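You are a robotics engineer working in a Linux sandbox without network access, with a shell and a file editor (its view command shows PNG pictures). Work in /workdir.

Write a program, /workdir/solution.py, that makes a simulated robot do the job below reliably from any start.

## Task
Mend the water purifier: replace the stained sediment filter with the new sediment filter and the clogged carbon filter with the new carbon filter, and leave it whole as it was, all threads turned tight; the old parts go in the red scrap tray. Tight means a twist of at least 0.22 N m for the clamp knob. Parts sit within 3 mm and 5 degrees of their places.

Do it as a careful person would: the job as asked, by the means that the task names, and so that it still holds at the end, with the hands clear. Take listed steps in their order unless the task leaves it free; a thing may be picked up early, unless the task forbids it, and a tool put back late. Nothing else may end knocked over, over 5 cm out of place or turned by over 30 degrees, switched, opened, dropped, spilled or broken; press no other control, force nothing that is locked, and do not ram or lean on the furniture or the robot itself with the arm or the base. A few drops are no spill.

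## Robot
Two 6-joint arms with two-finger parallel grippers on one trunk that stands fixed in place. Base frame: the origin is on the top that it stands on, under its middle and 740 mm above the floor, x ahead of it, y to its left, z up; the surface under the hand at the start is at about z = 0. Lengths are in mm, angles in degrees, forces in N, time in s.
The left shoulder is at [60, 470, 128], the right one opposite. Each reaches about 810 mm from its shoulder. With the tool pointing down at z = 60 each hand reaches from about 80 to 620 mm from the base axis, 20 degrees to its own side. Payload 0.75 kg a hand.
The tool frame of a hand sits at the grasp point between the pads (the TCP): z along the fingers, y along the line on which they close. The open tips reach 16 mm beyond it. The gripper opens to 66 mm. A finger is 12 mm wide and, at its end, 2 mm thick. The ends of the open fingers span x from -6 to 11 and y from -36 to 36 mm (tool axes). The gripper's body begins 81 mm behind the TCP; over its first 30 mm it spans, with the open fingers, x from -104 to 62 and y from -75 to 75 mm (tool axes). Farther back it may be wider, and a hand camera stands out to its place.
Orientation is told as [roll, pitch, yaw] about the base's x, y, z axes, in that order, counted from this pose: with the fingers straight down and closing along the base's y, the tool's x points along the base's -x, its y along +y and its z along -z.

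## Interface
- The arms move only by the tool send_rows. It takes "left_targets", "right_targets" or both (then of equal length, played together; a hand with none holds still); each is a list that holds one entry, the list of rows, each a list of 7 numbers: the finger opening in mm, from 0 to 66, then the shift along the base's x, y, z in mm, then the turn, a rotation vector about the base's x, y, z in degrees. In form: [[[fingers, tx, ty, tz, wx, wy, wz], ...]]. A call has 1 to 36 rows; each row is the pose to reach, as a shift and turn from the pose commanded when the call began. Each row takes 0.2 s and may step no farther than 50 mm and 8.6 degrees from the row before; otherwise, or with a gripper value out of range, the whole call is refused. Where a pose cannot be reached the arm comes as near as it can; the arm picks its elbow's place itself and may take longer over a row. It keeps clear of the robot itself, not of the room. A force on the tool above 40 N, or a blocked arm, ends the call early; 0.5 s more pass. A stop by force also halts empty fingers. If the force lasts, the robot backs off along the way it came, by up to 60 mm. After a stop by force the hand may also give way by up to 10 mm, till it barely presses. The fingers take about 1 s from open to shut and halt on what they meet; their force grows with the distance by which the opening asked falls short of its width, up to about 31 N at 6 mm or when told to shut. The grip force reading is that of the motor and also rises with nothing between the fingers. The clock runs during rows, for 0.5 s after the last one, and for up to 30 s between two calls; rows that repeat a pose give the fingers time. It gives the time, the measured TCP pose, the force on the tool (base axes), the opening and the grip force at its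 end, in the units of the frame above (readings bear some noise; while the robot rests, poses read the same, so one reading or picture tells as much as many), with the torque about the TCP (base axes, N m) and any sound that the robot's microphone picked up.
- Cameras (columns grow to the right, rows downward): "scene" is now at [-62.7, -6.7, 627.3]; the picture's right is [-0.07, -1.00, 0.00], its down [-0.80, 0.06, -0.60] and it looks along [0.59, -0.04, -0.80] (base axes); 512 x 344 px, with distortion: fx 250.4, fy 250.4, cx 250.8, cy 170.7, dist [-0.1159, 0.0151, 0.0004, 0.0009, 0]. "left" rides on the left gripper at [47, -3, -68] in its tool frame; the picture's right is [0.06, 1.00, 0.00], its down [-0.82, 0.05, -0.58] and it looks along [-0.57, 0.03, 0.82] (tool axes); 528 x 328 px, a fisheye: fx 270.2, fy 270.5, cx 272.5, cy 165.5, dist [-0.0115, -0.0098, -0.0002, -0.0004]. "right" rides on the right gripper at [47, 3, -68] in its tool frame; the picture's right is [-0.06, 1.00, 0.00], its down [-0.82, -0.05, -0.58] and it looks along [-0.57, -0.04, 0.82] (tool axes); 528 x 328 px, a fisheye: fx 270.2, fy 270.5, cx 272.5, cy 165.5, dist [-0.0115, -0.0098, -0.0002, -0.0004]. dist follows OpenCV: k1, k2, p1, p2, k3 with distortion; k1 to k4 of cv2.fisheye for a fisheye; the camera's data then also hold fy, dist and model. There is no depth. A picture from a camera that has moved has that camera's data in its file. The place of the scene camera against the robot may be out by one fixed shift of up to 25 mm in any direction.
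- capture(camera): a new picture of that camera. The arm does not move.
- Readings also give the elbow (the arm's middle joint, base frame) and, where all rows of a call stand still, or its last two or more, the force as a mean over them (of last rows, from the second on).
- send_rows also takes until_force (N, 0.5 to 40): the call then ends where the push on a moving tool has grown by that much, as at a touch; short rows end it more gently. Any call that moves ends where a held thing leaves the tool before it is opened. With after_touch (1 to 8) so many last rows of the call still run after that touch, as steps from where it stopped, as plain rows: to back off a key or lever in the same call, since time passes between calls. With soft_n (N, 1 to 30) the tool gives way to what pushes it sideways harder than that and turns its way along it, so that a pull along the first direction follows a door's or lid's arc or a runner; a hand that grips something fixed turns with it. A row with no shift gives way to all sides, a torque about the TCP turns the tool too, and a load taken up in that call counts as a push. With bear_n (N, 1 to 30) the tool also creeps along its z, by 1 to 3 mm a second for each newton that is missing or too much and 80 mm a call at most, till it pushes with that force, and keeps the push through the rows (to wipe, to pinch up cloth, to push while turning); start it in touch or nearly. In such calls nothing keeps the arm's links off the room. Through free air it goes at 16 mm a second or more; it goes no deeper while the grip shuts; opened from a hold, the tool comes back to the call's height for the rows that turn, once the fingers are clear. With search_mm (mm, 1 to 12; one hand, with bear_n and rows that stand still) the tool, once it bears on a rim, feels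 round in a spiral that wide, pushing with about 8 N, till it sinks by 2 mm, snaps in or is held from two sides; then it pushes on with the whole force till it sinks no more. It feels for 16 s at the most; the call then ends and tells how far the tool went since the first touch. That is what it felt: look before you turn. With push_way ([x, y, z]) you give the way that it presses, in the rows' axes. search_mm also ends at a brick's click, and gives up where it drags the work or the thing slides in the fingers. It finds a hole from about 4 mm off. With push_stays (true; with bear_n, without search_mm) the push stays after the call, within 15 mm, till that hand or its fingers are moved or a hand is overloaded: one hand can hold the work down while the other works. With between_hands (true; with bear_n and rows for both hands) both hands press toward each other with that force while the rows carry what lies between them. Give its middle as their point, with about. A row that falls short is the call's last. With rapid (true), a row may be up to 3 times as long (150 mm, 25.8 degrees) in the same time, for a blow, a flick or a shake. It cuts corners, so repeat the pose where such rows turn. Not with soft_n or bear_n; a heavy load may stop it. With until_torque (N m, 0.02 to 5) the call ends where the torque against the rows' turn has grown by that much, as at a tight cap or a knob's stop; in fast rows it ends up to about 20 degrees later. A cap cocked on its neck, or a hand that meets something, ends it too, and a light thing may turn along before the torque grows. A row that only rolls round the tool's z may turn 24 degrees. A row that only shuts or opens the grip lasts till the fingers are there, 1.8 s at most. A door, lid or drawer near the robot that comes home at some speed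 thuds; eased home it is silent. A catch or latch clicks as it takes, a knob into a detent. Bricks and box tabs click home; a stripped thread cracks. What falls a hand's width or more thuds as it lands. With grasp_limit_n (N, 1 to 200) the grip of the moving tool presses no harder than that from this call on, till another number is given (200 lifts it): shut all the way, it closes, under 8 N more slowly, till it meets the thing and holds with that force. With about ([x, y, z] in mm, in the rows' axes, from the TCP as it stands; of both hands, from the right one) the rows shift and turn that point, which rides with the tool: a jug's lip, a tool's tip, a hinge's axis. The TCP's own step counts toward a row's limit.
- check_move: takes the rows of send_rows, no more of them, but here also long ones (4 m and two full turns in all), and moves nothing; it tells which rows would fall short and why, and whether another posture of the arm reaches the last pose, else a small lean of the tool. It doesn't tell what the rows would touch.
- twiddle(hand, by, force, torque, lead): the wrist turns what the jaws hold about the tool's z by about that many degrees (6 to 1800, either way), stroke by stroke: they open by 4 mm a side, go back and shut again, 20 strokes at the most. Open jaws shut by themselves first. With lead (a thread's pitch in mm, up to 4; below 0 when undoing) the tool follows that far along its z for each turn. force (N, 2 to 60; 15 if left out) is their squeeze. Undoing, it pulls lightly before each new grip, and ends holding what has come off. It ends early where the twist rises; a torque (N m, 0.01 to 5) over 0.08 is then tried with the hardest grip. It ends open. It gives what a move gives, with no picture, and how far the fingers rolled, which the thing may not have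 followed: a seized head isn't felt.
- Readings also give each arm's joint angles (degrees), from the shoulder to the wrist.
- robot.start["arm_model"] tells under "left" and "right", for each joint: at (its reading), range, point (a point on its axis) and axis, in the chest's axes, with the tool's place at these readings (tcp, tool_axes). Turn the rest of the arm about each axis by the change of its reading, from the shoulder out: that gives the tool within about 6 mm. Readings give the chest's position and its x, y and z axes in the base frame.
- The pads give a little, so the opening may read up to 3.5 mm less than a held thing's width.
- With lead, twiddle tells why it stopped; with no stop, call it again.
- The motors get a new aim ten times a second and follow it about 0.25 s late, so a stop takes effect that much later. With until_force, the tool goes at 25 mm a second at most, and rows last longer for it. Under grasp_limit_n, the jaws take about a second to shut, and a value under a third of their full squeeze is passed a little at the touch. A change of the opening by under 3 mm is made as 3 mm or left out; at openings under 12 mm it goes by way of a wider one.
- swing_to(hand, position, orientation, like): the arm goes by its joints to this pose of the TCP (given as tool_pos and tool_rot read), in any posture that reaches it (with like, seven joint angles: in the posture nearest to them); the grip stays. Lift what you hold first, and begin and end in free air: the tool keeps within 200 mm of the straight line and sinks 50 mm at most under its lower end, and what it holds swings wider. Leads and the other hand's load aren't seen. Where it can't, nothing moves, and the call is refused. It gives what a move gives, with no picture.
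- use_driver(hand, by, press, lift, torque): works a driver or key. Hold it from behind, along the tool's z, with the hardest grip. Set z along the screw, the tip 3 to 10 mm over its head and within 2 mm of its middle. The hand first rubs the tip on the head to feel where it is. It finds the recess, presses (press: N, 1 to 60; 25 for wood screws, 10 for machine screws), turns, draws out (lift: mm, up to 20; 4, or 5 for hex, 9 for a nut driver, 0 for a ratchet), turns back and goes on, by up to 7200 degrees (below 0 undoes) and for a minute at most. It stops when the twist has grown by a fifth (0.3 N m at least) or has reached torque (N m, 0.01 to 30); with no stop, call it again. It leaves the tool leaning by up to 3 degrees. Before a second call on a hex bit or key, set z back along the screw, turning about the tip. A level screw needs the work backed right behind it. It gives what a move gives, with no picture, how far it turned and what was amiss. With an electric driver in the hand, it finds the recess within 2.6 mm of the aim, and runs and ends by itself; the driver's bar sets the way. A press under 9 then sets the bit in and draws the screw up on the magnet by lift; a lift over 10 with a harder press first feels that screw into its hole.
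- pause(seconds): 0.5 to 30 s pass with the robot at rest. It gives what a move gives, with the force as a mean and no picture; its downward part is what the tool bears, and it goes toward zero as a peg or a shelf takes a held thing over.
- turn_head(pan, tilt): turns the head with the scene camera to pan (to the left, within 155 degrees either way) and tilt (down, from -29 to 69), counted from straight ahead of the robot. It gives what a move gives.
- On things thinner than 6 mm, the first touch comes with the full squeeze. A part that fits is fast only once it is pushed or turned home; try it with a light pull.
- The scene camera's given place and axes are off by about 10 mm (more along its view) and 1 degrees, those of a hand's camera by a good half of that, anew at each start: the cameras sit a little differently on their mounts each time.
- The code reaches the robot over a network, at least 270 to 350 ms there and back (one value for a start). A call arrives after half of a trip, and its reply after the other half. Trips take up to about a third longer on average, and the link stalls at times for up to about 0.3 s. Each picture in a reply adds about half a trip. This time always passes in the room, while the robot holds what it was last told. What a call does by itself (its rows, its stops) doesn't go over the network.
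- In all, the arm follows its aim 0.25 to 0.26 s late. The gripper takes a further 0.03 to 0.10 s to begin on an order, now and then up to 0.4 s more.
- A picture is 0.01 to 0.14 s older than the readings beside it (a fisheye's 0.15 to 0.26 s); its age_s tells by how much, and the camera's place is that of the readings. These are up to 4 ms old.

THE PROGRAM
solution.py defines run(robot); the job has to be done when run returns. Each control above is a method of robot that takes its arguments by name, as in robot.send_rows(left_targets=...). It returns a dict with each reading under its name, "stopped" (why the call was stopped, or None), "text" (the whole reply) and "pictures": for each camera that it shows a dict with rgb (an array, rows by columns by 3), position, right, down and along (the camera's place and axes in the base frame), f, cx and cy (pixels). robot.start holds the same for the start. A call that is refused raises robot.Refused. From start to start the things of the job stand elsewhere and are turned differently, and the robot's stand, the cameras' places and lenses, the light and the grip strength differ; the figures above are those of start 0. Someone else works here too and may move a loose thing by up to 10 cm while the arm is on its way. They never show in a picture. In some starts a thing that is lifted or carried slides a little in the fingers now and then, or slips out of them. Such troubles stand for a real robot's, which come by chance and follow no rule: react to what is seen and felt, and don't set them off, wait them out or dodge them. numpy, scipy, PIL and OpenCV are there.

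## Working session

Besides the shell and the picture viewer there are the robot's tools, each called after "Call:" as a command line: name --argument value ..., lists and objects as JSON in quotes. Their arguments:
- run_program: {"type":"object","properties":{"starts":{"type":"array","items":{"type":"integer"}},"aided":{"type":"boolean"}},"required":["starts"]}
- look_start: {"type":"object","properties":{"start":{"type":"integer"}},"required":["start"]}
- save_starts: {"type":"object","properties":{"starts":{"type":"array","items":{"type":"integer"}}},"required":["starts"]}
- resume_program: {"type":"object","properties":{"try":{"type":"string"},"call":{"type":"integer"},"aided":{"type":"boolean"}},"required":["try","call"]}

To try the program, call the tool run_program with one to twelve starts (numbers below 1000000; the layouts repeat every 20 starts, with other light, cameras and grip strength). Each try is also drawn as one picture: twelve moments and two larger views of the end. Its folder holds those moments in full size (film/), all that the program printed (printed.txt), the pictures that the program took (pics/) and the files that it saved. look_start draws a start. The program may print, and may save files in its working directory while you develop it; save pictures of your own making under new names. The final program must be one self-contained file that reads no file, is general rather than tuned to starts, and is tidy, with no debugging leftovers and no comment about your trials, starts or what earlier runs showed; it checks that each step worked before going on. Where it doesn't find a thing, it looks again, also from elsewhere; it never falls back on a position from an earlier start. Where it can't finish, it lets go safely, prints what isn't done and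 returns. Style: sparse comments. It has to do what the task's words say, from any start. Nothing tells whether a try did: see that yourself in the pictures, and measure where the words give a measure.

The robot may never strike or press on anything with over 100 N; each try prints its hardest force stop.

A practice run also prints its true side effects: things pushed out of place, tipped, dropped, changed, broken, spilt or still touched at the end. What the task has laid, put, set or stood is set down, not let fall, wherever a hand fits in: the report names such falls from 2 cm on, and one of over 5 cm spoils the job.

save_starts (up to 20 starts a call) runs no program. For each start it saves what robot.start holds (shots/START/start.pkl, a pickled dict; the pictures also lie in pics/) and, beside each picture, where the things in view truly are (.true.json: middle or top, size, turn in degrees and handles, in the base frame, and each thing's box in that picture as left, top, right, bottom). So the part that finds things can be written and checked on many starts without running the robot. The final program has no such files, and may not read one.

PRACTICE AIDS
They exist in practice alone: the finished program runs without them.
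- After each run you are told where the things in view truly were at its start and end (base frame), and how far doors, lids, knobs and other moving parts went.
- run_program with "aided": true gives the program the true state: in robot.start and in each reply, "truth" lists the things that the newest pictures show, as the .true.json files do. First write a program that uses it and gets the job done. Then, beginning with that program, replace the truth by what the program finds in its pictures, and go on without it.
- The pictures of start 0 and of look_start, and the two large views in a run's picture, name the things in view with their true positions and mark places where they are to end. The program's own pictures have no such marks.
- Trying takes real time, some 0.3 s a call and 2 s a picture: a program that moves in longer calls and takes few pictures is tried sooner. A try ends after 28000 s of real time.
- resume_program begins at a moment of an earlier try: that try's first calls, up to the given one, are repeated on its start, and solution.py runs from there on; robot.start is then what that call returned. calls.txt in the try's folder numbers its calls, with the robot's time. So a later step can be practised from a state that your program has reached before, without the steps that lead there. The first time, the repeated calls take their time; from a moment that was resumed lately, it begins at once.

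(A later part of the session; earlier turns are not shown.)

```bash
cd /workdir; ls; wc -l dev/p*.py; cat dev/p0_head.py dev/p1_geom.py dev/p2_pic.py
```

```text
__pycache__
dev
kin.py
mk.sh
mont.py
old
pics
runs
shots
solution.py
start0
v
   16 dev/p0_head.py
  117 dev/p1_geom.py
  141 dev/p2_pic.py
  343 dev/p3_fit.py
  115 dev/p4_parts.py
  244 dev/p5_hand.py
   67 dev/p6_a_search.py
  390 dev/p6_job.py
  367 dev/p7_steps.py
 1800 total
"""Replace the sediment and carbon filters of the water purifier.

Poses are 4 x 4 matrices in mm; angles are in degrees. The arms' readings are too coarse for this
job, so every part is measured in the hand's camera by fitting its outline to the picture.
"""
import collections
import copy
import functools
import itertools

import cv2
import numpy as np
from scipy import ndimage
from scipy.optimize import least_squares
from scipy.spatial.transform import Rotation

# ---------------------------------------------------------------- geometry

X, Y, Z = np.eye(3)
DOWN, FLIP = np.diag([-1.0, 1, -1]), np.diag([1.0, -1, -1, 1])
SHOULDER = {'left': np.array([60.0, 470.0, 128.0]), 'right': np.array([60.0, -470.0, 128.0])}
OTHER = {'left': 'right', 'right': 'left'}
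WRIST_TO_TCP = 199.7
ARM_SPAN = 605.9
JOINT_RANGE = np.array([-150, -95, 8, -110, 22, -165]), np.array([150, 64, 172, 110, 120, 165])
WORK_AREA = np.array([-30.0, -480]), np.array([570.0, 480])
inv = np.linalg.inv
norm = np.linalg.norm


def rot(vector):
    return cv2.Rodrigues(np.radians(np.asarray(vector, float)))[0]


def rotvec(R):
    return np.degrees(Rotation.from_matrix(R).as_rotvec())


def pose(p=(0, 0, 0), R=None):
    T = np.eye(4)
    T[:3, 3] = p
    if R is not None:
        T[:3, :3] = R
    return T


def upright(x, y, z=0.0, yaw=0.0):
    return pose((x, y, z), rot(Z * yaw))


def shifted(T, by):
    return pose(by) @ T


def apply(T, points):
    return np.asarray(points, float) @ T[:3, :3].T + T[:3, 3]


def turned(R, centre):
    return pose(centre, R) @ pose(-centre)


def unit(v):
    return v / (norm(v, axis=-1, keepdims=True) + 1e-12)


def wrap(angle, period=360.0):
    return (angle + period / 2) % period - period / 2


def heading(v):
    return np.degrees(np.arctan2(v[1], v[0]))


def yaw_of(T):
    return heading(T[:3, 0])


def lean_of(T):
    return np.degrees(np.arccos(np.clip(T[2, 2], -1, 1)))


def align(a, b, share=1.0):
    """The smallest rotation that takes direction a to direction b, or a share of it."""
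    axis = np.cross(a, b)
    return rot(unit(axis) * share * np.degrees(np.arctan2(norm(axis), np.dot(a, b))))


def bearing(hand, p):
    return heading(np.asarray(p)[:2] - SHOULDER[hand][:2])


def pointing(yaw, tilt=0.0):
    """Fingers down, their tips swung forward by tilt along the heading yaw."""
    return rot(Z * yaw) @ rot(-Y * tilt) @ DOWN


def slack(hand, T):
    """How far the wrist is from the arm's full stretch at this tool pose."""
    return ARM_SPAN - norm(T[:3, 3] - T[:3, 2] * WRIST_TO_TCP - SHOULDER[hand])


def joints(hand, T):
    """The six joint angles of a tool pose, elbow up."""
    wrist = T[:3, 3] - T[:3, 2] * WRIST_TO_TCP - SHOULDER[hand]
    upper, crank = np.hypot(59.6, 300), np.degrees(np.arctan2(59.6, 300))
    bend = np.arccos(np.clip((wrist @ wrist - upper ** 2 - 300 ** 2) / (600 * upper), -1, 1))
    raised = np.arctan2(norm(wrist[:2]), wrist[2]) - np.arctan2(300 * np.sin(bend), upper + 300 * np.cos(bend))
    forearm = rot(Z * heading(wrist)) @ rot(Y * np.degrees(raised + bend))
    return np.array([heading(wrist), np.degrees(raised) - crank, np.degrees(bend) + crank,
                     *Rotation.from_matrix(forearm.T @ T[:3, :3]).as_euler('ZYZ', degrees=True)])


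def tool_at(hand, q):
    upper = rot(Z * q[0]) @ rot(Y * q[1])
    forearm = upper @ rot(Y * q[2])
    R = forearm @ rot(Z * q[3]) @ rot(Y * q[4]) @ rot(Z * q[5])
    return pose(SHOULDER[hand] + upper @ [59.6, 0, 300] + forearm[:, 2] * 300 + R[:, 2] * WRIST_TO_TCP, R)


def spin_of(hand, T):
    """The tool's turn about the vertical, counted from the arm's own plane."""
    flat = align(T[:3, 2], -Z) @ T[:3, :3]
    return wrap(heading(-flat[:, 0]) - bearing(hand, T[:3, 3] - T[:3, 2] * WRIST_TO_TCP))


def between(hand, A, B, share):
    """A pose on the straight way from A to B that keeps the wrist within its range."""
    p, z = A[:3, 3] + (B[:3, 3] - A[:3, 3]) * share, align(A[:3, 2], B[:3, 2], share) @ A[:3, 2]
    first, last = (bearing(hand, T[:3, 3] - T[:3, 2] * WRIST_TO_TCP) + spin_of(hand, T) for T in (A, B))
    return pose(p, align(-Z, z) @ pointing(first + (last - first) * share))


# ---------------------------------------------------------------- pictures

# Hue and its tolerance, then the ranges of saturation and of brightness.
TINTS = {'blue': (214, 14, 0.3, 1, 0.12, 1), 'red': (2, 9, 0.33, 1, 0.2, 1), 'purple': (290, 32, 0.15, 0.5, 0.25, 1),
         'green': (132, 25, 0.25, 1, 0.08, 1), 'pink': (322, 22, 0.14, 0.7, 0.2, 1), 'brown': (27, 12, 0.3, 1, 0.08, 1),
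         'white': (0, 180, 0, 0.2, 0.5, 1), 'grey': (0, 180, 0, 0.22, 0.14, 0.9), 'dark': (0, 180, 0, 0.34, 0, 0.6),
         'soot': (0, 180, 0, 0.34, 0.08, 0.85)}
UNKNOWN = 0.35


class Picture:
    def __init__(self, data):
        self.rgb = data['rgb'].astype(np.float32)
        self.smooth = cv2.GaussianBlur(self.rgb, (0, 0), 0.8)
        self.focal = np.array([data['f'], data['fy']])
        self.centre = np.array([data['cx'], data['cy']])
        self.dist = np.asarray(data['dist'], float)
        self.fisheye = data['model'] == 'fisheye'
        u, _, vt = np.linalg.svd(np.array([data['right'], data['down'], data['along']]).T)
        self.pose = pose(data['position'], u @ vt)
        self.size = self.rgb.shape[1::-1]
        cols, rows = np.meshgrid(np.arange(self.size[0]), np.arange(self.size[1]))
        radius = np.hypot(cols - self.centre[0], rows - self.centre[1])
        self.clear = (cols > 2) & (rows > 2) & (cols < self.size[0] - 3) & (rows < self.size[1] - 3)
        if self.fisheye:
            self.clear &= radius < 268

    def altered(self, **changes):
        other = copy.copy(self)
        vars(other).update({'tints': self.tints, **changes})
        vars(other).pop('edge_maps', None)
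        return other

    def shrunk(self, scale):
        shrink = lambda image: cv2.resize(image.astype(np.float32), None, fx=scale, fy=scale, interpolation=cv2.INTER_AREA)
        clear = shrink(self.clear) > 0.9
        return self.altered(rgb=shrink(self.rgb), smooth=shrink(self.smooth), tints=np.array([shrink(tint) for tint in self.tints]),
                            clear=clear, size=clear.shape[::-1], focal=self.focal * scale, centre=(self.centre + 0.5) * scale - 0.5)

    def warmth(self):
        """The picture without its shading, in which a white thing shows only its silhouette."""
        warm = 100 + 120 * (self.smooth[..., [0] * 3] - self.smooth[..., [2] * 3]) / (self.smooth.max(-1, keepdims=True) + 15)
        return self.altered(rgb=warm, smooth=warm)

    def changes(self, before):
        """The picture with only what differs from an earlier one."""
        change = np.log((self.smooth + 15) / (before.smooth + 15))
        changed = ndimage.binary_opening(norm(change - np.median(change, (0, 1)), axis=-1) > 0.2, np.ones((3, 3)))
        changed = ndimage.binary_dilation(changed, iterations=6)
        return self.altered(tints=self.tints * changed, clear=self.clear & changed)

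    def project(self, P):
        """Camera frame to pixels."""
        k = self.dist
        if self.fisheye:
            r = np.hypot(P[..., 0], P[..., 1]) + 1e-9
            angle = np.arctan2(r, P[..., 2])
            t = np.minimum(angle, 1.4) ** 2
            gain = angle * (1 + t * (k[0] + t * (k[1] + t * (k[2] + t * k[3])))) / r
        else:
            depth = np.maximum(P[..., 2], 1.0)
            t = np.minimum((P[..., 0] ** 2 + P[..., 1] ** 2) / depth ** 2, 3.0)
            gain = (1 + t * (k[0] + t * (k[1] + t * k[4]))) / depth
        return P[..., :2] * gain[..., None] * self.focal + self.centre

    def rays(self, pixels):
        """Pixels to unit directions in the camera frame."""
        xy = (np.asarray(pixels, float) - self.centre) / self.focal
        seen = norm(xy, axis=-1) + 1e-9
        k = self.dist if self.fisheye else self.dist[[0, 1, 4, 4]] * [1, 1, 1, 0]
        r = seen
        for _ in range(12):
            t = r * r
            r = seen / (1 + t * (k[0] + t * (k[1] + t * (k[2] + t * k[3]))))
        angle = r if self.fisheye else np.arctan(r)
        return np.concatenate([xy * (np.sin(angle) / seen)[..., None], np.cos(angle)[..., None]], -1)

    def shows(self, uv):
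        cols = np.clip(np.rint(uv[..., 0]).astype(int), 0, self.size[0] - 1)
        rows = np.clip(np.rint(uv[..., 1]).astype(int), 0, self.size[1] - 1)
        return self.clear[rows, cols]

    def colours(self, uv):
        flat = np.asarray(uv, np.float32).reshape(len(uv), -1, 2)
        found = cv2.remap(self.smooth, flat, None, cv2.INTER_LINEAR, borderMode=cv2.BORDER_REPLICATE)
        return found.reshape(*np.shape(uv)[:-1], 3)

    def outline(self, points, tangents):
        """Pixels and picture normals of edge points given in the camera frame."""
        uv = self.project(points)
        along = unit(self.project(points + 0.2 * tangents) - uv)
        return uv, along[:, ::-1] * [1, -1]

    def crossings(self, uv, normals, reach, sign=0):
        """Offsets and strengths (0 to 1) of the picture's edges along each normal."""
        steps = np.arange(-reach - 1, reach + 1.01, 0.5)
        line = uv[:, None] + steps[:, None] * normals[:, None]
        aside = normals[:, None, ::-1] * [1.5, -1.5]
        profile = (self.colours(line) + self.colours(line + aside) + self.colours(line - aside)) / 3
        change = profile[:, 2:] - profile[:, :-2]
        slope = norm(change, axis=-1)
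        slope[np.reshape(sign, (-1, 1)) * change.sum(-1) < 0] = 0
        before, at, after = slope[:, :-2], slope[:, 1:-1], slope[:, 2:]
        peak = (at >= before) & (at > after) & self.shows(line[:, 2:-2])
        offsets = steps[2:-2] + 0.25 * (before - after) / np.minimum(before - 2 * at + after, -1e-6) * peak
        contrast = np.maximum(at - 1.5, 0) / (profile[:, 2:-2].mean(-1) + 30)
        return offsets, peak * contrast / (contrast + 0.08)

    def tints(self):
        """How well each pixel matches each tint, from 0 to 1."""
        hue, saturation, value = cv2.split(cv2.cvtColor(self.smooth / 255, cv2.COLOR_RGB2HSV))
        saturation = saturation * np.minimum(value / 0.15, 1)
        beyond = [np.max([(np.abs(wrap(hue - middle)) - tolerance) / 10, (pale - saturation) / 0.08,
                          (saturation - deep) / 0.08, (dark - value) / 0.1, (value - bright) / 0.12], 0)
                  for middle, tolerance, pale, deep, dark, bright in TINTS.values()]
        glare = self.smooth.min(-1) > 235
        return np.where(self.clear, np.clip(1 - np.array(beyond), UNKNOWN * glare, 1), UNKNOWN)

    def sample(self, maps, layers, points):
        """Values of stacked maps at points given in the camera frame."""
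        uv = np.rint(self.project(points.astype(np.float32))).astype(int)
        return maps[layers, np.clip(uv[..., 1], 0, self.size[1] - 1), np.clip(uv[..., 0], 0, self.size[0] - 1)]

    def edge_maps(self):
        """Nearness to an edge, for each of eight directions of its normal."""
        soft = cv2.GaussianBlur(self.rgb, (0, 0), 1.2)
        dx, dy = (cv2.Sobel(soft, cv2.CV_32F, i, 1 - i, scale=1 / 8) for i in (1, 0))
        light = soft.mean(-1) + 30
        maps = []
        for a in np.arange(8) * np.pi / 8:
            across = norm(dx * np.cos(a) + dy * np.sin(a), axis=-1)
            along = norm(dy * np.cos(a) - dx * np.sin(a), axis=-1)
            contrast = (np.maximum(across - 1.5 * along - 1.0, 0) / light).astype(np.float32)
            strength = contrast / (contrast + 0.06) * self.clear
            strength = cv2.GaussianBlur(cv2.dilate(strength, np.ones((3, 3))), (0, 0), 1.5)
            maps.append(np.where(self.clear, strength, 0.2))
        return np.array(maps, np.float32)
```

```bash
cd /workdir; cat dev/p3_fit.py dev/p4_parts.py
```

```text
# ---------------------------------------------------------------- outline fitting

def line(a, b, spacing):
    a, b = np.asarray(a, float), np.asarray(b, float)
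    n = max(2, int(norm(b - a) / spacing))
    return a + (b - a) * ((np.arange(n) + 0.5) / n)[:, None], np.tile(unit(b - a), (n, 1))


def stack(edges):
    return tuple(np.vstack(column) for column in zip(*edges))


class Cylinder:
    def __init__(self, radius, z0, z1, at=(0, 0), edges='top side foot', solid=True):
        self.radius, self.z0, self.z1, self.edges, self.solid = radius, z0, z1, edges, solid
        self.at = np.array([*at, 0.0])

    def rim(self, z, n=24):
        a = np.arange(n) * 2 * np.pi / n
        out = np.stack([np.cos(a), np.sin(a), 0 * a], 1)
        return self.at + self.radius * out + Z * z, np.cross(Z, out)

    def corners(self):
        return np.vstack([self.rim(self.z0)[0], self.rim(self.z1)[0]])

    def gap(self, points):
        return norm((points - self.at)[..., :2], axis=-1) - self.radius

    def outline(self, eye):
        n = int(max(12, 2.2 * self.radius))
        parts = []
        for name, z, facing in (('top', self.z1, 0), ('foot', self.z0, 0), ('back', self.z1, -1), ('front', self.z0, 1), ('front', self.z1, 1)):
            if name in self.edges:
                points, tangents = self.rim(z, n)
                shown = facing * ((points - self.at) * (eye - points))[:, :2].sum(1) >= 0
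                parts.append((points[shown], tangents[shown]))
        toward = eye - self.at
        distance = norm(toward[:2])
        if 'side' in self.edges and distance > self.radius + 2:
            for side in (1, -1):
                a = np.arctan2(toward[1], toward[0]) + side * np.arccos(self.radius / distance)
                p = self.at + self.radius * np.array([np.cos(a), np.sin(a), 0])
                parts.append(line(p + Z * self.z0, p + Z * self.z1, 4.0))
        return parts

    def crossing(self, points, rays):
        p, d = (points - self.at)[:, :2], rays[:, :2]
        a, b = (d * d).sum(1) + 1e-9, (p * d).sum(1)
        root = np.sqrt(np.maximum(b * b - a * ((p * p).sum(1) - (self.radius - 0.3) ** 2), 0))
        return (-b - root) / a, (-b + root) / a


class Box:
    def __init__(self, half, z0, z1, at=(0, 0), edges='top side foot', solid=True, chamfer=3.0):
        self.half, self.z0, self.z1, self.edges, self.solid = np.ones(2) * half, z0, z1, edges, solid
        self.at, self.chamfer = np.array([*at, 0.0]), chamfer

    @property
    def plan(self):
        return self.at + np.array([[1, 1, 0], [-1, 1, 0], [-1, -1, 0], [1, -1, 0]]) * [*self.half, 0]

    def corners(self):
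        return np.array([a + (b - a) * s + Z * z for a, b in zip(self.plan, np.roll(self.plan, 1, 0))
                         for s in np.arange(0, 1, 0.1) for z in (self.z0, self.z1)])

    def gap(self, points):
        return norm(np.maximum(np.abs((points - self.at)[..., :2]) - self.half, 0), axis=-1)

    def outline(self, eye):
        parts = []
        for a, b in zip(self.plan, np.roll(self.plan, -1, 0)):
            cut = unit(b - a) * self.chamfer
            for z, name in ((self.z1, 'top'), (self.z0, 'foot')):
                if name in self.edges or (name == 'top' and 'back' in self.edges and np.cross(b - a, eye - a)[2] > 0):
                    parts.append(line(a + cut + Z * z, b - cut + Z * z, 4.0 if name == 'top' else 7.0))
            if 'side' in self.edges:
                parts.append(line(a + Z * self.z0, a + Z * self.z1, 6.0))
        return parts

    def crossing(self, points, rays):
        p, d = (points - self.at)[:, :2], rays[:, :2] + 1e-9
        a, b = (0.3 - self.half - p) / d, (self.half - 0.3 - p) / d
        return np.minimum(a, b).max(1), np.maximum(a, b).min(1)


class Model:
    """Solids and coloured spots about an origin at the thing's foot. It looks alike after a turn by period.

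    The edges of its sole matter only once it has fallen. If hollow, it has too many inside to tell apart.
    """

    def __init__(self, shapes, spots, period, sole=(), hollow=False):
        self.shapes, self.spots, self.period, self.sole, self.hollow = shapes, spots, period, sole, hollow
        self.corners = np.vstack([shape.corners() for shape in shapes])
        self.radius, self.height = norm(self.corners[:, :2], axis=1).max(), self.corners[:, 2].max()
        self.middle = Z * self.height / 2

    def stance(self, foot, lean):
        """The pose in which it rests over a point, leaning by so much."""
        R = rot(Y * lean)
        return pose(foot - R @ self.middle * [1, 1, 0] - Z * (self.corners @ R[2]).min(), R)

    def ends(self, T):
        """The pose, and the same place with the ends swapped."""
        return [T, T @ pose(Z * self.height) @ FLIP]

    def summit(self, T):
        return np.array([*apply(T, self.middle)[:2], apply(T, self.corners)[:, 2].max()])

    def whole(self):
        return Model([*self.shapes, *self.sole], self.spots, self.period, hollow=self.hollow)

    def joined(self, other, at):
        shapes = [copy.copy(shape) for shape in other.shapes]
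        for shape in shapes:
            shape.at, shape.z0, shape.z1 = shape.at + [*at[:2], 0], shape.z0 + at[2], shape.z1 + at[2]
        return Model(self.shapes + shapes, self.spots + [(tint, points + at) for tint, points in other.spots], self.period)

    def visible(self, points, eye):
        rays = eye - points + 1e-9
        seen = np.ones(len(points), bool)
        for shape in self.shapes:
            if shape.solid:
                first, last = shape.crossing(points, rays)
                low, high = np.sort([(z - points[:, 2]) / rays[:, 2] for z in (shape.z0 + 0.3, shape.z1 - 0.3)], 0)
                seen &= np.maximum(np.maximum(first, low), 0) >= np.minimum(np.minimum(last, high), 1)
        return seen

    def edges(self, eye):
        """Points and tangents of the edges that can be seen from eye."""
        points, tangents = stack(edge for shape in self.shapes for edge in shape.outline(eye))
        seen = self.visible(points, eye)
        return points[seen], tangents[seen]

    def dots(self, eye):
        """The spots that can be seen from eye, and for each the index of its tint."""
        points = np.vstack([points for _, points in self.spots])
        tints = np.concatenate([[list(TINTS).index(tint)] * len(points) for tint, points in self.spots])
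        seen = self.visible(points, eye)
        return points[seen], tints[seen]


def hide(picture, polygon, margin=3):
    mask = np.zeros(picture.clear.shape, np.uint8)
    corners = [np.rint(np.clip(polygon, -2000, 2000)).astype(np.int32)]
    cv2.fillPoly(mask, corners, 1)
    cv2.polylines(mask, corners, True, 1, 2 * margin)
    picture.clear = picture.clear & (mask == 0)


def hide_hull(picture, points):
    hide(picture, cv2.convexHull(picture.project(points).astype(np.float32))[:, 0])


def hide_shapes(picture, shapes, T):
    for shape in shapes:
        hide_hull(picture, apply(T, shape.corners()))


def nudged(T, step):
    return T @ pose(step[:3], rot(step[3:]))


def difference(A, B):
    D = inv(A) @ B
    return np.concatenate([D[:3, 3], rotvec(D[:3, :3])])


def refine(picture, edges, T, prior, spread, reaches=(7, 4, 2.5, 2), sign=0):
    """Pull the pose T (camera frame) onto the picture's edges. Gives it, its share of matched edge and their count."""
    weight = 1 / np.asarray(spread, float) ** 2
    for reach in reaches:
        points, tangents = edges(inv(T)[:3, 3])
        uv, normals = picture.outline(apply(T, points), tangents @ T[:3, :3].T)
        shown = picture.shows(uv)
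        if shown.sum() < 8:
            return T, 0.0, 0
        points, uv, normals = points[shown], uv[shown], normals[shown]
        offsets, strengths = picture.crossings(uv, normals, reach, sign)
        index = np.arange(len(uv))
        for width in (reach * 0.7, reach * 0.45, reach * 0.3):
            moved = ((picture.project(apply(T, points)) - uv) * normals).sum(1)
            slopes = np.stack([((picture.project(apply(nudged(T, step), points)) - uv) * normals).sum(1) - moved
                               for step in np.eye(6) * 0.05], 1) / 0.05
            gaps = offsets - moved[:, None]
            votes = strengths / (1 + (gaps / width) ** 2)
            best = votes.argmax(1)
            gap, strength = gaps[index, best], strengths[index, best]
            trust = strength / (1 + (gap / width) ** 2) ** 2 / max(width, 1.0) ** 2
            T = nudged(T, np.linalg.solve(slopes.T @ (slopes * trust[:, None]) + np.diag(weight),
                                          slopes.T @ (trust * gap) - weight * difference(prior, T)))
    matched = np.minimum(strength / 0.45, 1) * np.exp(-0.5 * (gap / 1.0) ** 2)
    return T, matched.mean(), len(matched)


def slide(picture, edges, T, window, keep):
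    """The best shifts of the outline across the picture, as (score, pose)."""
    points, tangents = edges(inv(T)[:3, 3])
    placed = apply(T, points)
    uv, normals = picture.outline(placed, tangents @ T[:3, :3].T)
    near = (placed[:, 2] > 0) & (np.abs(uv - np.divide(picture.size, 2)) < np.divide(picture.size, 2) + window).all(1)
    if near.sum() < 8:
        return []
    uv, normals = uv[near], normals[near]
    way = np.rint(np.arctan2(normals[:, 1], normals[:, 0]) / np.pi * 8).astype(int) % 8
    steps = np.arange(-window, window + 1, 2)
    cols, rows = (np.clip(np.rint(uv[:, i, None] + steps).astype(int), 0, picture.size[i] - 1) for i in (0, 1))
    score = (picture.edge_maps[way[:, None, None], rows[:, :, None], cols[:, None, :]] - 0.2).sum(0) / np.sqrt(len(uv))
    peaks = np.argwhere(score == ndimage.maximum_filter(score, 5))
    middle = np.median(uv, 0)
    found = []
    for r, c in sorted(peaks, key=lambda rc: -score[tuple(rc)])[:keep]:
        turn = align(picture.rays(middle), picture.rays(middle + steps[[c, r]]))
        found.append((score[r, c], pose(R=turn) @ T))
    return found


def steps(limit, step):
    n = int(np.ceil(limit / step - 0.3))
    return np.linspace(-limit, limit, 2 * n + 1) if n > 0 else np.zeros(1)


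def sweep(picture, model, camera, guess, radius, lift, turn, keep, edges=True):
    """Try the guess shifted on a grid and turned about the vertical. Gives the best few as (score, pose)."""
    middle, level = apply(guess, model.middle), abs(guess[2, 2]) > 0.999
    grain = (3 if edges else 6) * norm(apply(camera @ guess, Z * model.height)) / picture.focal[0]
    across = steps(radius, grain)
    shifts = np.stack(np.meshgrid(across, across, steps(lift, 2 * grain), indexing='ij'), -1)
    places = middle[:2] + shifts[..., :2]
    inside = ((places > WORK_AREA[0]) & (places < WORK_AREA[1])).all(-1)
    offsets = (shifts @ camera[:3, :3].T)[..., None, :]
    period, lever = (model.period, model.radius) if level else (360, max(model.radius, model.height / 2))
    poses = [turned(rot(Z * yaw), middle) @ guess
             for yaw in steps(min(turn, period / 2), np.degrees(grain / lever) * (1.5 if edges else 2.5))]
    scores = []
    for T in camera @ poses:
        points, tints = model.dots(inv(T)[:3, 3])
        thin = slice(None, None, len(points) // 50 + 1)
        score = 0.5 * picture.sample(picture.tints, tints[thin], apply(T, points[thin]) + offsets).mean(-1)
        if edges:
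            points, tangents = model.edges(inv(T)[:3, 3])
            uv, normals = picture.outline(apply(T, points), tangents @ T[:3, :3].T)
            near = np.flatnonzero((np.abs(uv - picture.centre) < picture.centre + 40).all(1))
            near = near[::len(near) // 130 + 1]
            ways = np.rint(np.arctan2(normals[near, 1], normals[near, 0]) / np.pi * 8).astype(int) % 8
            score += picture.sample(picture.edge_maps, ways, apply(T, points[near]) + offsets).sum(-1) / max(len(near), 30)
        score *= inside
        scores.append(ndimage.gaussian_filter(score, 0 if edges else 1))
    scores = np.array(scores)
    peaks = np.argwhere(scores == ndimage.maximum_filter(scores, 5))
    return [(scores[tuple(i)], shifted(poses[i[0]], shifts[tuple(i[1:])]))
            for i in peaks[np.argsort(-scores[tuple(peaks.T)])[:keep]]]


Fit = collections.namedtuple('Fit', 'pose share tint')


def judge(picture, model, guess, spread, reaches=(5, 3.5, 2.5, 2)):
    """Refine a guess in the camera frame. Gives the pose and the shares of matched edge and tint."""
    T, share, count = refine(picture, model.edges, guess, guess, spread, reaches)
    points, tints = model.dots(inv(T)[:3, 3])
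    shown = picture.shows(picture.project(apply(T, points)))
    tint = picture.sample(picture.tints, tints[shown], apply(T, points[shown])).mean() if shown.sum() > 2 else 0.0
    return Fit(T, share * min(count / 30, 1), tint)


def merit(fit):
    return fit.share + 0.5 * fit.tint


def suited(picture, model, T):
    return picture.warmth() if model.hollow and inv(T)[2, 3] < 0 else picture


def locate(picture, model, camera, guess, radius, lift, turn, lean):
    """Search a picture for a thing near a guess. Gives the best fit."""
    picture = suited(picture, model, camera @ guess)
    guesses = [guess]
    near = 25 * norm(apply(camera @ guess, Z * model.height)) / picture.focal[0]
    if radius > near:
        guesses = [T for _, T in sweep(picture, model, camera, guess, radius, 0, turn, 3, edges=False)] + guesses
    starts = [start for T in guesses for start in sweep(picture, model, camera, T, min(radius, near), lift, turn, 2)]
    spread = [15, 15, lift + 1, lean, lean, max(lean, 5) if model.period else 0.01]
    reaches = (9, 6, 4, 2.5, 2) if lean > 5 else (5, 3.5, 2.5, 2)
    return max((judge(picture, model, camera @ T, spread, reaches) for _, T in sorted(starts, key=lambda start: -start[0])[:4]), key=merit)


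def coarse(picture, model, T):
    """The picture, shrunk so that the thing at this pose is a few dozen pixels across."""
    return picture.shrunk(min(24 * norm(apply(T, model.middle)) / max(model.radius, model.height / 2) / picture.focal[0], 1))


def appraise(picture, model, T):
    """Fit a rough pose in the camera frame. Gives the fit and its credit, below 0 if the picture speaks against it."""
    spread = [10, 10, 10, 8, 8, 6] if model.period else [10, 10, 10, 4, 4, 0.01]
    picture = suited(picture, model, T)
    small = coarse(picture, model, T)
    T, share, _ = judge(picture, model, judge(small, model, T, spread).pose, spread)
    eye = inv(T)[:3, 3]
    cells = np.unique(np.rint(small.project(apply(T, model.edges(eye)[0])) / 1.7), axis=0) * 1.7
    points, tints = model.dots(eye)
    inside = small.sample(small.tints, tints, apply(T, points)).mean()
    body = np.zeros(small.clear.shape, np.uint8)
    cv2.fillConvexPoly(body, cv2.convexHull(np.rint(small.project(apply(T, model.corners))).astype(np.int32)), 1)
    around = (np.abs(ndimage.distance_transform_edt(1 - body) - 4) < 2) & small.clear
    outside = small.tints[np.bincount(tints).argmax()][around].sum() / (around.sum() + 100)
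    return T, (share - 0.5) * small.shows(cells).sum() / np.sqrt(100 * len(cells)) + 0.6 * (inside - UNKNOWN - outside)


TIP_NEAR, TIP_FAR = np.array([8.69, 0.1, 16.08]), np.array([-1.49, -0.04, 15.91])
FINGER_INSIDE, FINGER_OUTSIDE = np.array([-0.364, 0.101, -1]), np.array([0.18, 0.509, -1])


def finger_outline(opening):
    parts = [line(TIP_NEAR + 20 * FINGER_OUTSIDE, TIP_NEAR + 1.5 * FINGER_OUTSIDE, 1.5),
             line(TIP_NEAR - X, TIP_FAR + X, 1.0),
             line(TIP_FAR + 1.5 * FINGER_INSIDE, TIP_FAR + 45 * FINGER_INSIDE, 2.5)]
    points, tangents = stack(parts)
    points = points + Y * opening / 2
    return np.vstack([points, points * [1, -1, 1]]), np.vstack([tangents, tangents * [-1, 1, -1]])


def hide_fingers(picture, tool, opening):
    knuckle = TIP_NEAR + 19 * FINGER_OUTSIDE
    path = [knuckle + Y * 250, knuckle + Y * 60, knuckle, TIP_NEAR, TIP_FAR, TIP_FAR + 80 * FINGER_INSIDE]
    points = np.vstack([np.linspace(a, b, 8) for a, b in zip(path, path[1:])]) + Y * opening / 2
    for side in (1, -1):
        uv = picture.project(apply(tool, points * [1, side, 1]))
        border = picture.centre[0] + side * 400
        hide(picture, np.vstack([uv, [uv[-1, 0], 400], [border, 400], [border, uv[0, 1]]]))


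def find_fingers(picture, nominal, opening):
    """The tool's true pose in its camera's frame, from the fingers' outline."""
    edges = lambda eye: finger_outline(opening)
    nominal = nominal @ pose(X * 2.7)
    guesses = [shifted(nominal, Z * depth) for depth in (-14, -7, 0, 7, 14)]
    starts = sorted((s for guess in guesses for s in slide(picture, edges, guess, 36, 2)), key=lambda s: -s[0])
    fits = [refine(picture, edges, pose(T[:3, 3], nominal[:3, :3]), nominal, [5, 5, 7, 0.3, 0.3, 0.4], sign=-1)
            for _, T in starts[:4]]
    return max(fits, key=lambda fit: fit[1])[:2]


# ---------------------------------------------------------------- the parts

def circle(radius, z, n=8):
    return Cylinder(radius, z, z).rim(z, n)[0]


def square(half, z):
    return np.array([[x, y, z] for x in (-half, 0, half) for y in (-half, 0, half) if x or y], float)


def ring(radius, z):
    return Cylinder(radius, z, z, edges='top', solid=False)


def filter_model(tint):
    spots = np.vstack([circle(5, 100, 4), circle(12, 100), *(circle(22, z, 5) for z in (35, 60))])
    return Model([Cylinder(22, 3, 97, edges='side foot back'), Cylinder(19.5, 0, 100, edges='top'), ring(22, 76), ring(22, 86)],
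                 [(tint, spots)], 0, [ring(19.5, 0), ring(22, 14), ring(22, 24)])


def tray_model(tint, height):
    spots = np.vstack([square(30, 4), square(58, 4), Box(70, 0, height - 3).corners()[1::2]])
    return Model([Box(75, 0, height, edges='top', solid=False, chamfer=16)], [(tint, spots)], 90)


SOCKETS = {'sediment': np.array([-38.0, -38, 26]), 'carbon': np.array([38.0, -38, 26]),
           'membrane': np.array([38.0, 38, 26]), 'mineral': np.array([-38.0, 38, 26])}
COVER = Model([Box(75, 0, 56.5), Cylinder(17, 63, 76.25, edges='top side')],
              [('blue', np.vstack([circle(4, 78, 4), circle(11, 78, 12)])),
               ('white', np.vstack([square(35, 56.5), square(66, 56.5), square(75, 28), square(35, 0), square(70, 0)]))], 90, hollow=True)
COVER_OUTLINE = Model([Box(74.6, 0, 53.5, edges='back side foot')], [], 90)
HEAD = Model([Box(70, 7, 13, edges='top foot'), Cylinder(20.5, 13, 33), ring(4.6, 33),
              *(Cylinder(27.75, 0, 7, at[:2], '', False) for at in SOCKETS.values())],
             [('grey', np.vstack([circle(14, 33, 4), *(square(half, z) for half in (45, 64) for z in (7, 13))]))], 90,
             [ring(4.6, 7), *(Cylinder(radius, 0, 7, at[:2], edges, False) for at in SOCKETS.values()
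                              for radius, edges in ((27.75, 'front'), (23, 'back')))])
KNOB = Model([Cylinder(18, 4, 21, edges='top side'), ring(4.2, 21), Cylinder(11, 0, 4, edges='')],
             [('dark', np.vstack([circle(7, 21, 5), circle(13, 21, 10), circle(18, 12), circle(14, 4)]))], 0,
             [ring(18, 4), ring(4.2, 0), Cylinder(11, 0, 4, edges='front')])

HEAD_SEAT, KNOB_SEAT, COVER_SEAT = Z * 119, Z * 152, Z * 125
PITCH, THREAD, SWEEP, TWIST = 1.25, 7.5, 330.0, 0.3
STROKE = PITCH * SWEEP / 360
BASE = Box(74.5, 0, 26, edges='top', chamfer=8)
TAP, TAP_ANYWHERE = Box((32, 14), 0, 125, (100, 0), '', False), Cylinder(131, 0, 125, (0, 0), '', False)
ROD = Cylinder(4, 26, 164.5, edges='top side')
CLOSED_BODY = Model([BASE, TAP_ANYWHERE, ROD, Box(56, 26, 126, edges='')], [('white', square(69, 26))], 90)
STRIPPED_BODY = Model([*CLOSED_BODY.shapes[:3], *(Cylinder(22, 26, 126, at[:2], 'top') for at in SOCKETS.values())],
                      CLOSED_BODY.spots, 90)
OPEN_BODY = Model([BASE, TAP, ROD, *(Cylinder(27.75, 26, 37.5, at[:2], edges='top') for at in SOCKETS.values())],
                  [('white', square(69, 26))], 360)
OPEN_BODY = OPEN_BODY.joined(filter_model('green'), SOCKETS['membrane']).joined(filter_model('pink'), SOCKETS['mineral'])

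ROBOT = [Cylinder(55, 0, 45), Cylinder(32, 0, 700), *(Cylinder(72, 0, 700, at[:2]) for at in SHOULDER.values())]
PAD = np.array([2.5, 0, 13])


def off_robot(points):
    return np.min([np.maximum(shape.gap(points), points[..., 2] - shape.z1).min(-1) for shape in ROBOT], 0)


def holding(point, yaw, tilt):
    """The tool pose with the pads at a point."""
    return pose(point, pointing(yaw, tilt)) @ pose(-PAD)


YAWS = np.arange(0, 360, 15)
TURNS = np.array([upright(0, 0, 0, yaw) for yaw in YAWS])
HOLDS = np.array([[holding((0, 0, 0), yaw, tilt) for tilt in range(-40, 53, 4)] for yaw in YAWS])


class Grip:
    """Tool poses, in a thing's frame, that put the pads where it is width across. Drawn back by over, the hand is clear.

    The grip suits a thing that leans by about lean.
    """

    def __init__(self, holds, width, over, lean=0):
        self.holds, self.width, self.over, self.lean = holds, width, over, lean
        self.opening = np.clip(width + 20, 40, 66)


def under_grip(point, width, over, tilt):
    """A grip from below, on any of four sides, that closes toward the thing's axis."""
    across = [upright(*point, heading(point) + way) @ FLIP for way in (90, -90)]
    holds = np.array([holding((0, 0, 0), 0, lean) for lean in steps(tilt, 4)])
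    return Grip(np.array([turn @ T @ holds for turn in TURNS[::6] for T in across]), width, over, 180)


SIDE_GRIP = Grip(np.array([[holding(Z * 42, yaw, tilt) for tilt in range(74, 111, 4)] for yaw in range(-30, 31, 10)]), 44, 22, 90)


class Thing:
    """Something on the table. The pads take it at the height contact; depth frees it from its seat.

    When it is astray it may lean by about one of leans, and the grip fallen may be the only one left.
    """

    def __init__(self, name, own, contact=0, width=0, depth=0, leans=(0, 28, 90), fallen=SIDE_GRIP):
        self.name, self.own, self.contact, self.depth, self.leans = name, own, contact, depth, leans
        self.top, self.fallen = Grip(pose(Z * contact) @ HOLDS, width, own.height - contact), fallen
        self.pose, self.astray = upright(300, 0), False
        self.parts, self.views = {}, {}

    @property
    def model(self):
        if self.astray:
            return self.own.whole()
        return functools.reduce(lambda model, part: model.joined(part.own, self.parts[part][:3, 3]), self.parts, self.own)

    @property
    def summit(self):
        return self.model.summit(self.pose)
```

```bash
cd /workdir; cat dev/p5_hand.py dev/p6_a_search.py
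```

```text
# ---------------------------------------------------------------- the hands

LENS = np.array([47.0, 0, -68])
SIGHT = rot(-Y * 22) @ Z
SLACK = 12.0
AWKWARD = 60.0
MEETING = np.array([260.0, 0, 330])


class Trouble(Exception):
    pass


def jaws(opening):
    return np.array([(x, side * (opening / 2 + y), 16 - back) for back in range(0, 90, 14) for side in (1, -1)
                     for x in (-3 - 0.36 * back, 10 + 0.18 * back) for y in (0, min(3 + back / 2, 42))])


def hull(opening):
    """Points on the outside of the fingers, the gripper's body and the camera, in the tool frame."""
    body = itertools.product(np.linspace(-104, 62, 7), np.linspace(-75, 75, 7), [-81])
    return np.array([*jaws(opening), *body, *itertools.product((35, 66), (-20, 0, 20), [-60])])


class Hand:
    """One arm. Its pose is the reading, corrected by what its camera has shown of level things."""

    def __init__(self, robot, name, readings):
        self.robot, self.name, self.readings = robot, name, readings
        self.side = 1 if name == 'left' else -1
        self.opening = 66.0
        self.held, self.grip, self.grasp = None, None, np.eye(4)
        self.skew = np.eye(3)
        self.rise = 0.0
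        self.aim = DOWN if norm(rotvec(DOWN @ self.reading[:3, :3].T)) < 3 else self.reading[:3, :3]
        self.mount = inv(Picture(robot.start['pictures'][name]).pose) @ self.reading

    def read(self, key):
        return np.asarray(self.readings[f'{self.name}_{key}'], float)

    def call(self, control, **arguments):
        reply = getattr(self.robot, control)(**arguments)
        self.readings.update(reply)
        return reply

    @property
    def reading(self):
        return pose(self.read('tool_pos'), Rotation.from_euler('xyz', self.read('tool_rot'), degrees=True).as_matrix() @ DOWN)

    @property
    def width(self):
        return float(self.read('gripper_width'))

    @property
    def spin(self):
        """The wrist's roll about the tool's z."""
        return -self.side * self.read('joint angles')[6]

    @property
    def outside(self):
        """Points on the hand and its load, in the tool frame."""
        load = [shape.corners() * [share, share, 1] for shape in self.held.own.shapes for share in (1, 0.6, 0.2)]
        return np.vstack([hull(self.width), apply(self.grasp, np.vstack(load))])

    def about_wrist(self, T, skew, rise):
        wrist = T[:3, 3] - T[:3, 2] * WRIST_TO_TCP
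        swing = rot(Z * bearing(self.name, wrist))
        R = swing @ skew @ swing.T @ T[:3, :3]
        return pose(wrist + R[:, 2] * WRIST_TO_TCP + Z * rise, R)

    @property
    def pose(self):
        return self.about_wrist(self.reading, self.skew, self.rise)

    def level(self, seen, height):
        """Correct the pose by a level thing at a known height, seen at this pose in the tool frame."""
        T = self.reading
        swing = rot(Z * bearing(self.name, T[:3, 3] - T[:3, 2] * WRIST_TO_TCP))
        self.skew = swing.T @ align((T @ seen)[:3, 2], Z) @ swing
        self.rise += height - (self.pose @ seen)[2, 3]

    def send(self, path, **options):
        """Play tool poses as rows. The command keeps the lead that it now has over the reading."""
        now = self.reading
        swing = rot(Z * bearing(self.name, now[:3, 3]))
        lead = swing.T @ self.aim @ now[:3, :3].T @ swing
        rows = []
        for T in path:
            T = self.about_wrist(T, self.skew.T, -self.rise)
            swing = rot(Z * bearing(self.name, T[:3, 3]))
            aim = swing @ lead @ swing.T @ T[:3, :3]
            turn = rotvec(aim @ self.aim.T)
            if rows and norm(turn) > 1 and norm(turn - rows[-1][4:]) > 180:
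                turn = turn - 360 * unit(turn)
            rows.append([self.opening, *(T[:3, 3] - now[:3, 3]), *turn])
        reply = self.call('send_rows', **{f'{self.name}_targets': [np.round(rows, 3).tolist()]}, **options)
        now = self.reading
        if 'now the measured' in (reply['stopped'] or ''):
            aim = now[:3, :3]
        elif reply['stopped'] or norm(rotvec(aim @ now[:3, :3].T)) > 4:
            aim = swing @ lead @ swing.T @ now[:3, :3]
        self.aim = aim
        if self.held and ('left the tool' in (reply['stopped'] or '') or self.width < max(self.grip.width - 12, 2.5)):
            thing, self.held = self.held, None
            thing.pose, thing.astray = self.pose @ self.grasp, True
            raise Trouble(f'the {thing.name} slipped out of the fingers')
        return reply

    def roll(self, target, by, climb=0.0, rate=20.0, **options):
        """Turn about the tool's own axis, starting from the pose target."""
        n = int(np.ceil(abs(by) / rate))
        shares = [*(np.arange(1, n + 1) / n), 1.0]
        return self.send([shifted(target, Z * climb * s) @ pose(R=rot(Z * by * s)) for s in shares], **options)

    def way(self, stations, step):
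        """Rows through these poses, slower at both ends."""
        legs = list(zip([self.pose, *stations], stations))
        turn = lambda A, B: 5 * max(norm(difference(between(self.name, A, B, s), between(self.name, A, B, s + 0.2))[3:]) for s in (0, 0.8))
        marks = np.cumsum([0] + [max(norm(B[:3, 3] - A[:3, 3]) / step, turn(A, B) / 7, 0.01) for A, B in legs])
        n = int(np.ceil(1.3 * marks[-1]))
        shares = np.arange(1, n + 1) / n
        places = np.interp(shares - 0.3 * np.sin(2 * np.pi * shares) / (2 * np.pi), marks / marks[-1], range(len(marks)))
        return [between(self.name, *legs[int(at)], at % 1) for at in np.minimum(places, len(legs) - 1e-6)]

    def shaken(self, path, sizes):
        """The path with each joint shaken a little, which frees it from its friction."""
        shakes = np.outer(sizes * (-1) ** np.arange(len(path)), [1, 1, -1, 1, -1, 1])
        angles = [joints(self.name, T) for T in path]
        return [T @ inv(tool_at(self.name, q)) @ tool_at(self.name, q + shake) for T, q, shake in zip(path, angles, shakes)]

    def go(self, target, step=25.0, shake=False, via=()):
        path = self.way([*via, target], step) + (self.shaken([target] * 12, np.linspace(0.9, 0.1, 12)) if shake else []) + [target]
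        while path:
            if self.send(path[:36])['stopped']:
                raise Trouble(f'the {self.name} hand met something')
            if norm((self.pose - path[:36][-1])[:3, 3]) > 70:
                raise Trouble(f'the {self.name} hand cannot reach so far')
            path = self.way(path[36:37], step) + path[37:] if path[36:] else []

    def settle(self, target, within, tries, step=25.0):
        for _ in range(tries):
            off = target[:3, 3] - self.pose[:3, 3]
            if norm(off * [1, 1, 0.25]) < within and norm(difference(self.pose, target)[3:]) < within:
                break
            self.go(shifted(target, -Z * np.clip(0.25 * off[2], -2, 2)), step, shake=True)

    def fingers(self, opening):
        self.opening = float(opening)
        return self.send([self.pose] * 3)

    def release(self):
        grip, self.held, self.grip = self.grip, None, None
        self.fingers(grip.opening)
        self.go(self.pose @ pose(-Z * (grip.over + 25)), 8)

    def reachable(self, T):
        """The pose, drawn back toward the shoulder as far as the arm's span and its wrist ask."""
        back = -(rot(Z * bearing(self.name, T[:3, 3])) @ X)
        for _ in range(60):
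            if slack(self.name, T) > SLACK / 2 and joints(self.name, T)[4] < JOINT_RANGE[1][4]:
                break
            T = shifted(T, 5 * back)
        return T

    def travel(self, target, height):
        """Up to a safe height, across, and down to the target."""
        start = self.pose
        for T in (shifted(T, Z * max(height - T[2, 3], 0)) for T in (start, target)):
            if min(norm(difference(T, end)) for end in (start, target)) > 8:
                self.go(self.reachable(T), 32)
        self.go(target, 32 if target[2, 3] > height - 8 else 20)

    def tilt_for(self, point, yaw):
        """The least tilt with which the pads reach a point."""
        for tilt in range(50):
            if slack(self.name, holding(point, yaw, tilt)) > SLACK:
                return tilt
        return 90

    def viewpoint(self, point, distance):
        for tilt in range(0 if norm((point - SHOULDER[self.name])[:2]) > 190 else -24, 60, 2):
            R = pointing(bearing(self.name, point), tilt)
            T = pose(point - R @ (LENS + distance * SIGHT), R)
            if slack(self.name, T) > SLACK:
                break
        return T

    def picture(self):
        picture = Picture(self.robot.capture(camera=self.name)['pictures'][self.name])
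        hide_fingers(picture, self.mount, self.width)
        return picture

    def calibrate(self):
        picture = Picture(self.robot.capture(camera=self.name)['pictures'][self.name])
        self.mount, share = find_fingers(picture, inv(picture.pose) @ self.reading, self.width)
        return share

    def measure(self, picture, thing, guess, radius, lift, turn):
        model, camera = thing.model, self.mount @ inv(self.pose)
        if not thing.astray:
            return locate(picture, model, camera, guess, radius, lift, turn, 4 if model.period and not self.held else 1.5)
        middle = apply(guess, model.middle)
        facing = turned(align(Z, inv(camera)[:3, 3] - middle), middle)
        return locate(picture, model, camera @ facing, inv(facing) @ guess, radius, lift, turn, 8)

    def look(self, thing, radius=12, lift=6, turn=4, picture=None):
        """Measure a thing near its last place. Tells whether it is there."""
        picture = picture or self.picture()
        if self.held:
            hide_shapes(picture, self.held.own.shapes, self.mount @ self.grasp)
        T, share, tint = self.measure(picture, thing, thing.pose, radius, lift, turn)
        seen = inv(self.mount) @ T
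        found = share > (0.5 if tint > 0.45 else 0.68) and (thing.astray or lean_of(self.pose @ seen) < 8)
        if found and thing.astray:
            thing.pose = self.pose @ seen
        elif found:
            self.adopt(thing, seen)
        return found

    def adopt(self, thing, seen):
        """Note where a standing thing is, given its pose in the tool frame."""
        self.level(seen, thing.pose[2, 3])
        T = self.pose @ seen
        thing.pose = upright(*T[:3, 3], yaw_of(T))
        thing.views[self.name] = thing.pose, self.skew, self.rise

    def recall(self, thing):
        """Take up again what this hand last measured at a thing."""
        if self.name in thing.views:
            thing.pose, self.skew, self.rise = thing.views[self.name]

    def inspect(self, picture=None):
        """Measure how the held thing sits in the fingers. Tells whether it could be seen."""
        picture = picture or self.picture()
        model = self.held.own
        spread = [5, 5, 8, 6, 6, 6 if model.period else 0.01]
        for swings, enough in (((0, -4, 4), 0.45), ((-9, 9, -14, 14, -19, 19), 0.55)):
            guesses = [self.mount @ pose(Z * slid) @ turned(rot(Y * swing), PAD) @ self.grasp for slid in (0, 5) for swing in swings]
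            T, share, _ = max((refine(picture, model.edges, guess, guess, spread) for guess in guesses), key=lambda fit: fit[1])
            if share > enough:
                self.grasp = inv(self.mount) @ T
                return True
        return False


# ---------------------------------------------------------------- stray things

class Lead(collections.namedtuple('Lead', 'pose credit support')):
    """How a stray thing may lie. The credit sums all pictures; the support is that of the best close one."""

    @property
    def worth(self):
        return self.credit + self.support


class Search:
    def __init__(self, table, thing):
        self.table, self.thing, self.model = table, thing, thing.model
        self.views, self.leads = [], []

    def bare(self, picture, camera, floor):
        """The picture without the tints of known solids that rise over a floor."""
        rest = copy.copy(picture)
        for other in self.table.standing:
            hide_shapes(rest, [shape for shape in other.model.shapes if shape.solid and shape.z1 > floor + 10], camera @ other.pose)
        return picture.altered(tints=np.where(rest.clear, picture.tints, UNKNOWN))

    def buried(self, T):
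        """The share of the thing that would lie inside the table or another solid."""
        points = apply(T, np.vstack([points for _, points in self.model.spots]))
        ground = np.max([top * (gap == 0) for gap, top in self.table.gaps(points, solid=True)], 0)
        return np.mean(points[:, 2] < ground - 12)

    def weigh(self, view, T, radius):
        camera, low, high = view
        picture = high if apply(T, self.model.corners)[:, 2].min() > 90 else low
        if radius:
            T = sweep(coarse(picture, self.model, camera @ T), self.model, camera, T, radius, 0, 0, 1)[0][1]
        T, credit = appraise(picture, self.model, camera @ T)
        return inv(camera) @ T, credit

    def guesses(self, view, place, radius, lift):
        """Rough poses that suit a view: on the table round a place, and on the purifier."""
        camera, low, high = view
        model, seat = self.model, (self.table.purifier.pose @ self.table.seats[self.thing])[:3, 3]
        grounds = [(low, place * [1, 1, 0], radius, lift, self.thing.leans)]
        if norm((seat - place)[:2]) < radius + 60:
            grounds.append((high if seat[2] > 90 else low, seat, 90, 20, (0, 15) if model.period else self.thing.leans))
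        for picture, foot, radius, lift, leans in grounds:
            for T in (model.stance(foot, lean) for lean in leans):
                small = coarse(suited(picture, model, camera @ T), model, camera @ T)
                yield from (guess for _, guess in sweep(small, model, camera, T, radius, lift, 180, 3))

    def add(self, picture, camera, place, radius, lift):
        view = camera, self.bare(picture, camera, 0), self.bare(picture, camera, 200 if self.model.period else 125)
        for i, lead in enumerate(self.leads):
            T, credit = self.weigh(view, lead.pose, 25)
            self.leads[i] = Lead(T if credit > lead.support else lead.pose, lead.credit + credit, max(credit, lead.support))
        fits = [self.weigh(view, T, 0) for T in self.guesses(view, place, radius, lift)]
        for T, credit in sorted(fits, key=lambda fit: self.buried(fit[0]) - fit[1])[:6]:
            earlier = sum(self.weigh(other, T, 25)[1] for other in self.views)
            self.leads.append(Lead(T, credit + earlier - self.buried(T), max(credit, 0) if self.views else 0))
        self.views.append(view)
        self.leads.sort(key=lambda lead: -lead.worth)


    def way_up(self, T):
        """A round thing looks much the same from both ends, so the close pictures alone decide."""
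        if self.model.period:
            return T
        return max(self.model.ends(T), key=lambda end: sum(self.weigh(view, end, 25)[1] for view in self.views[1:]))
```

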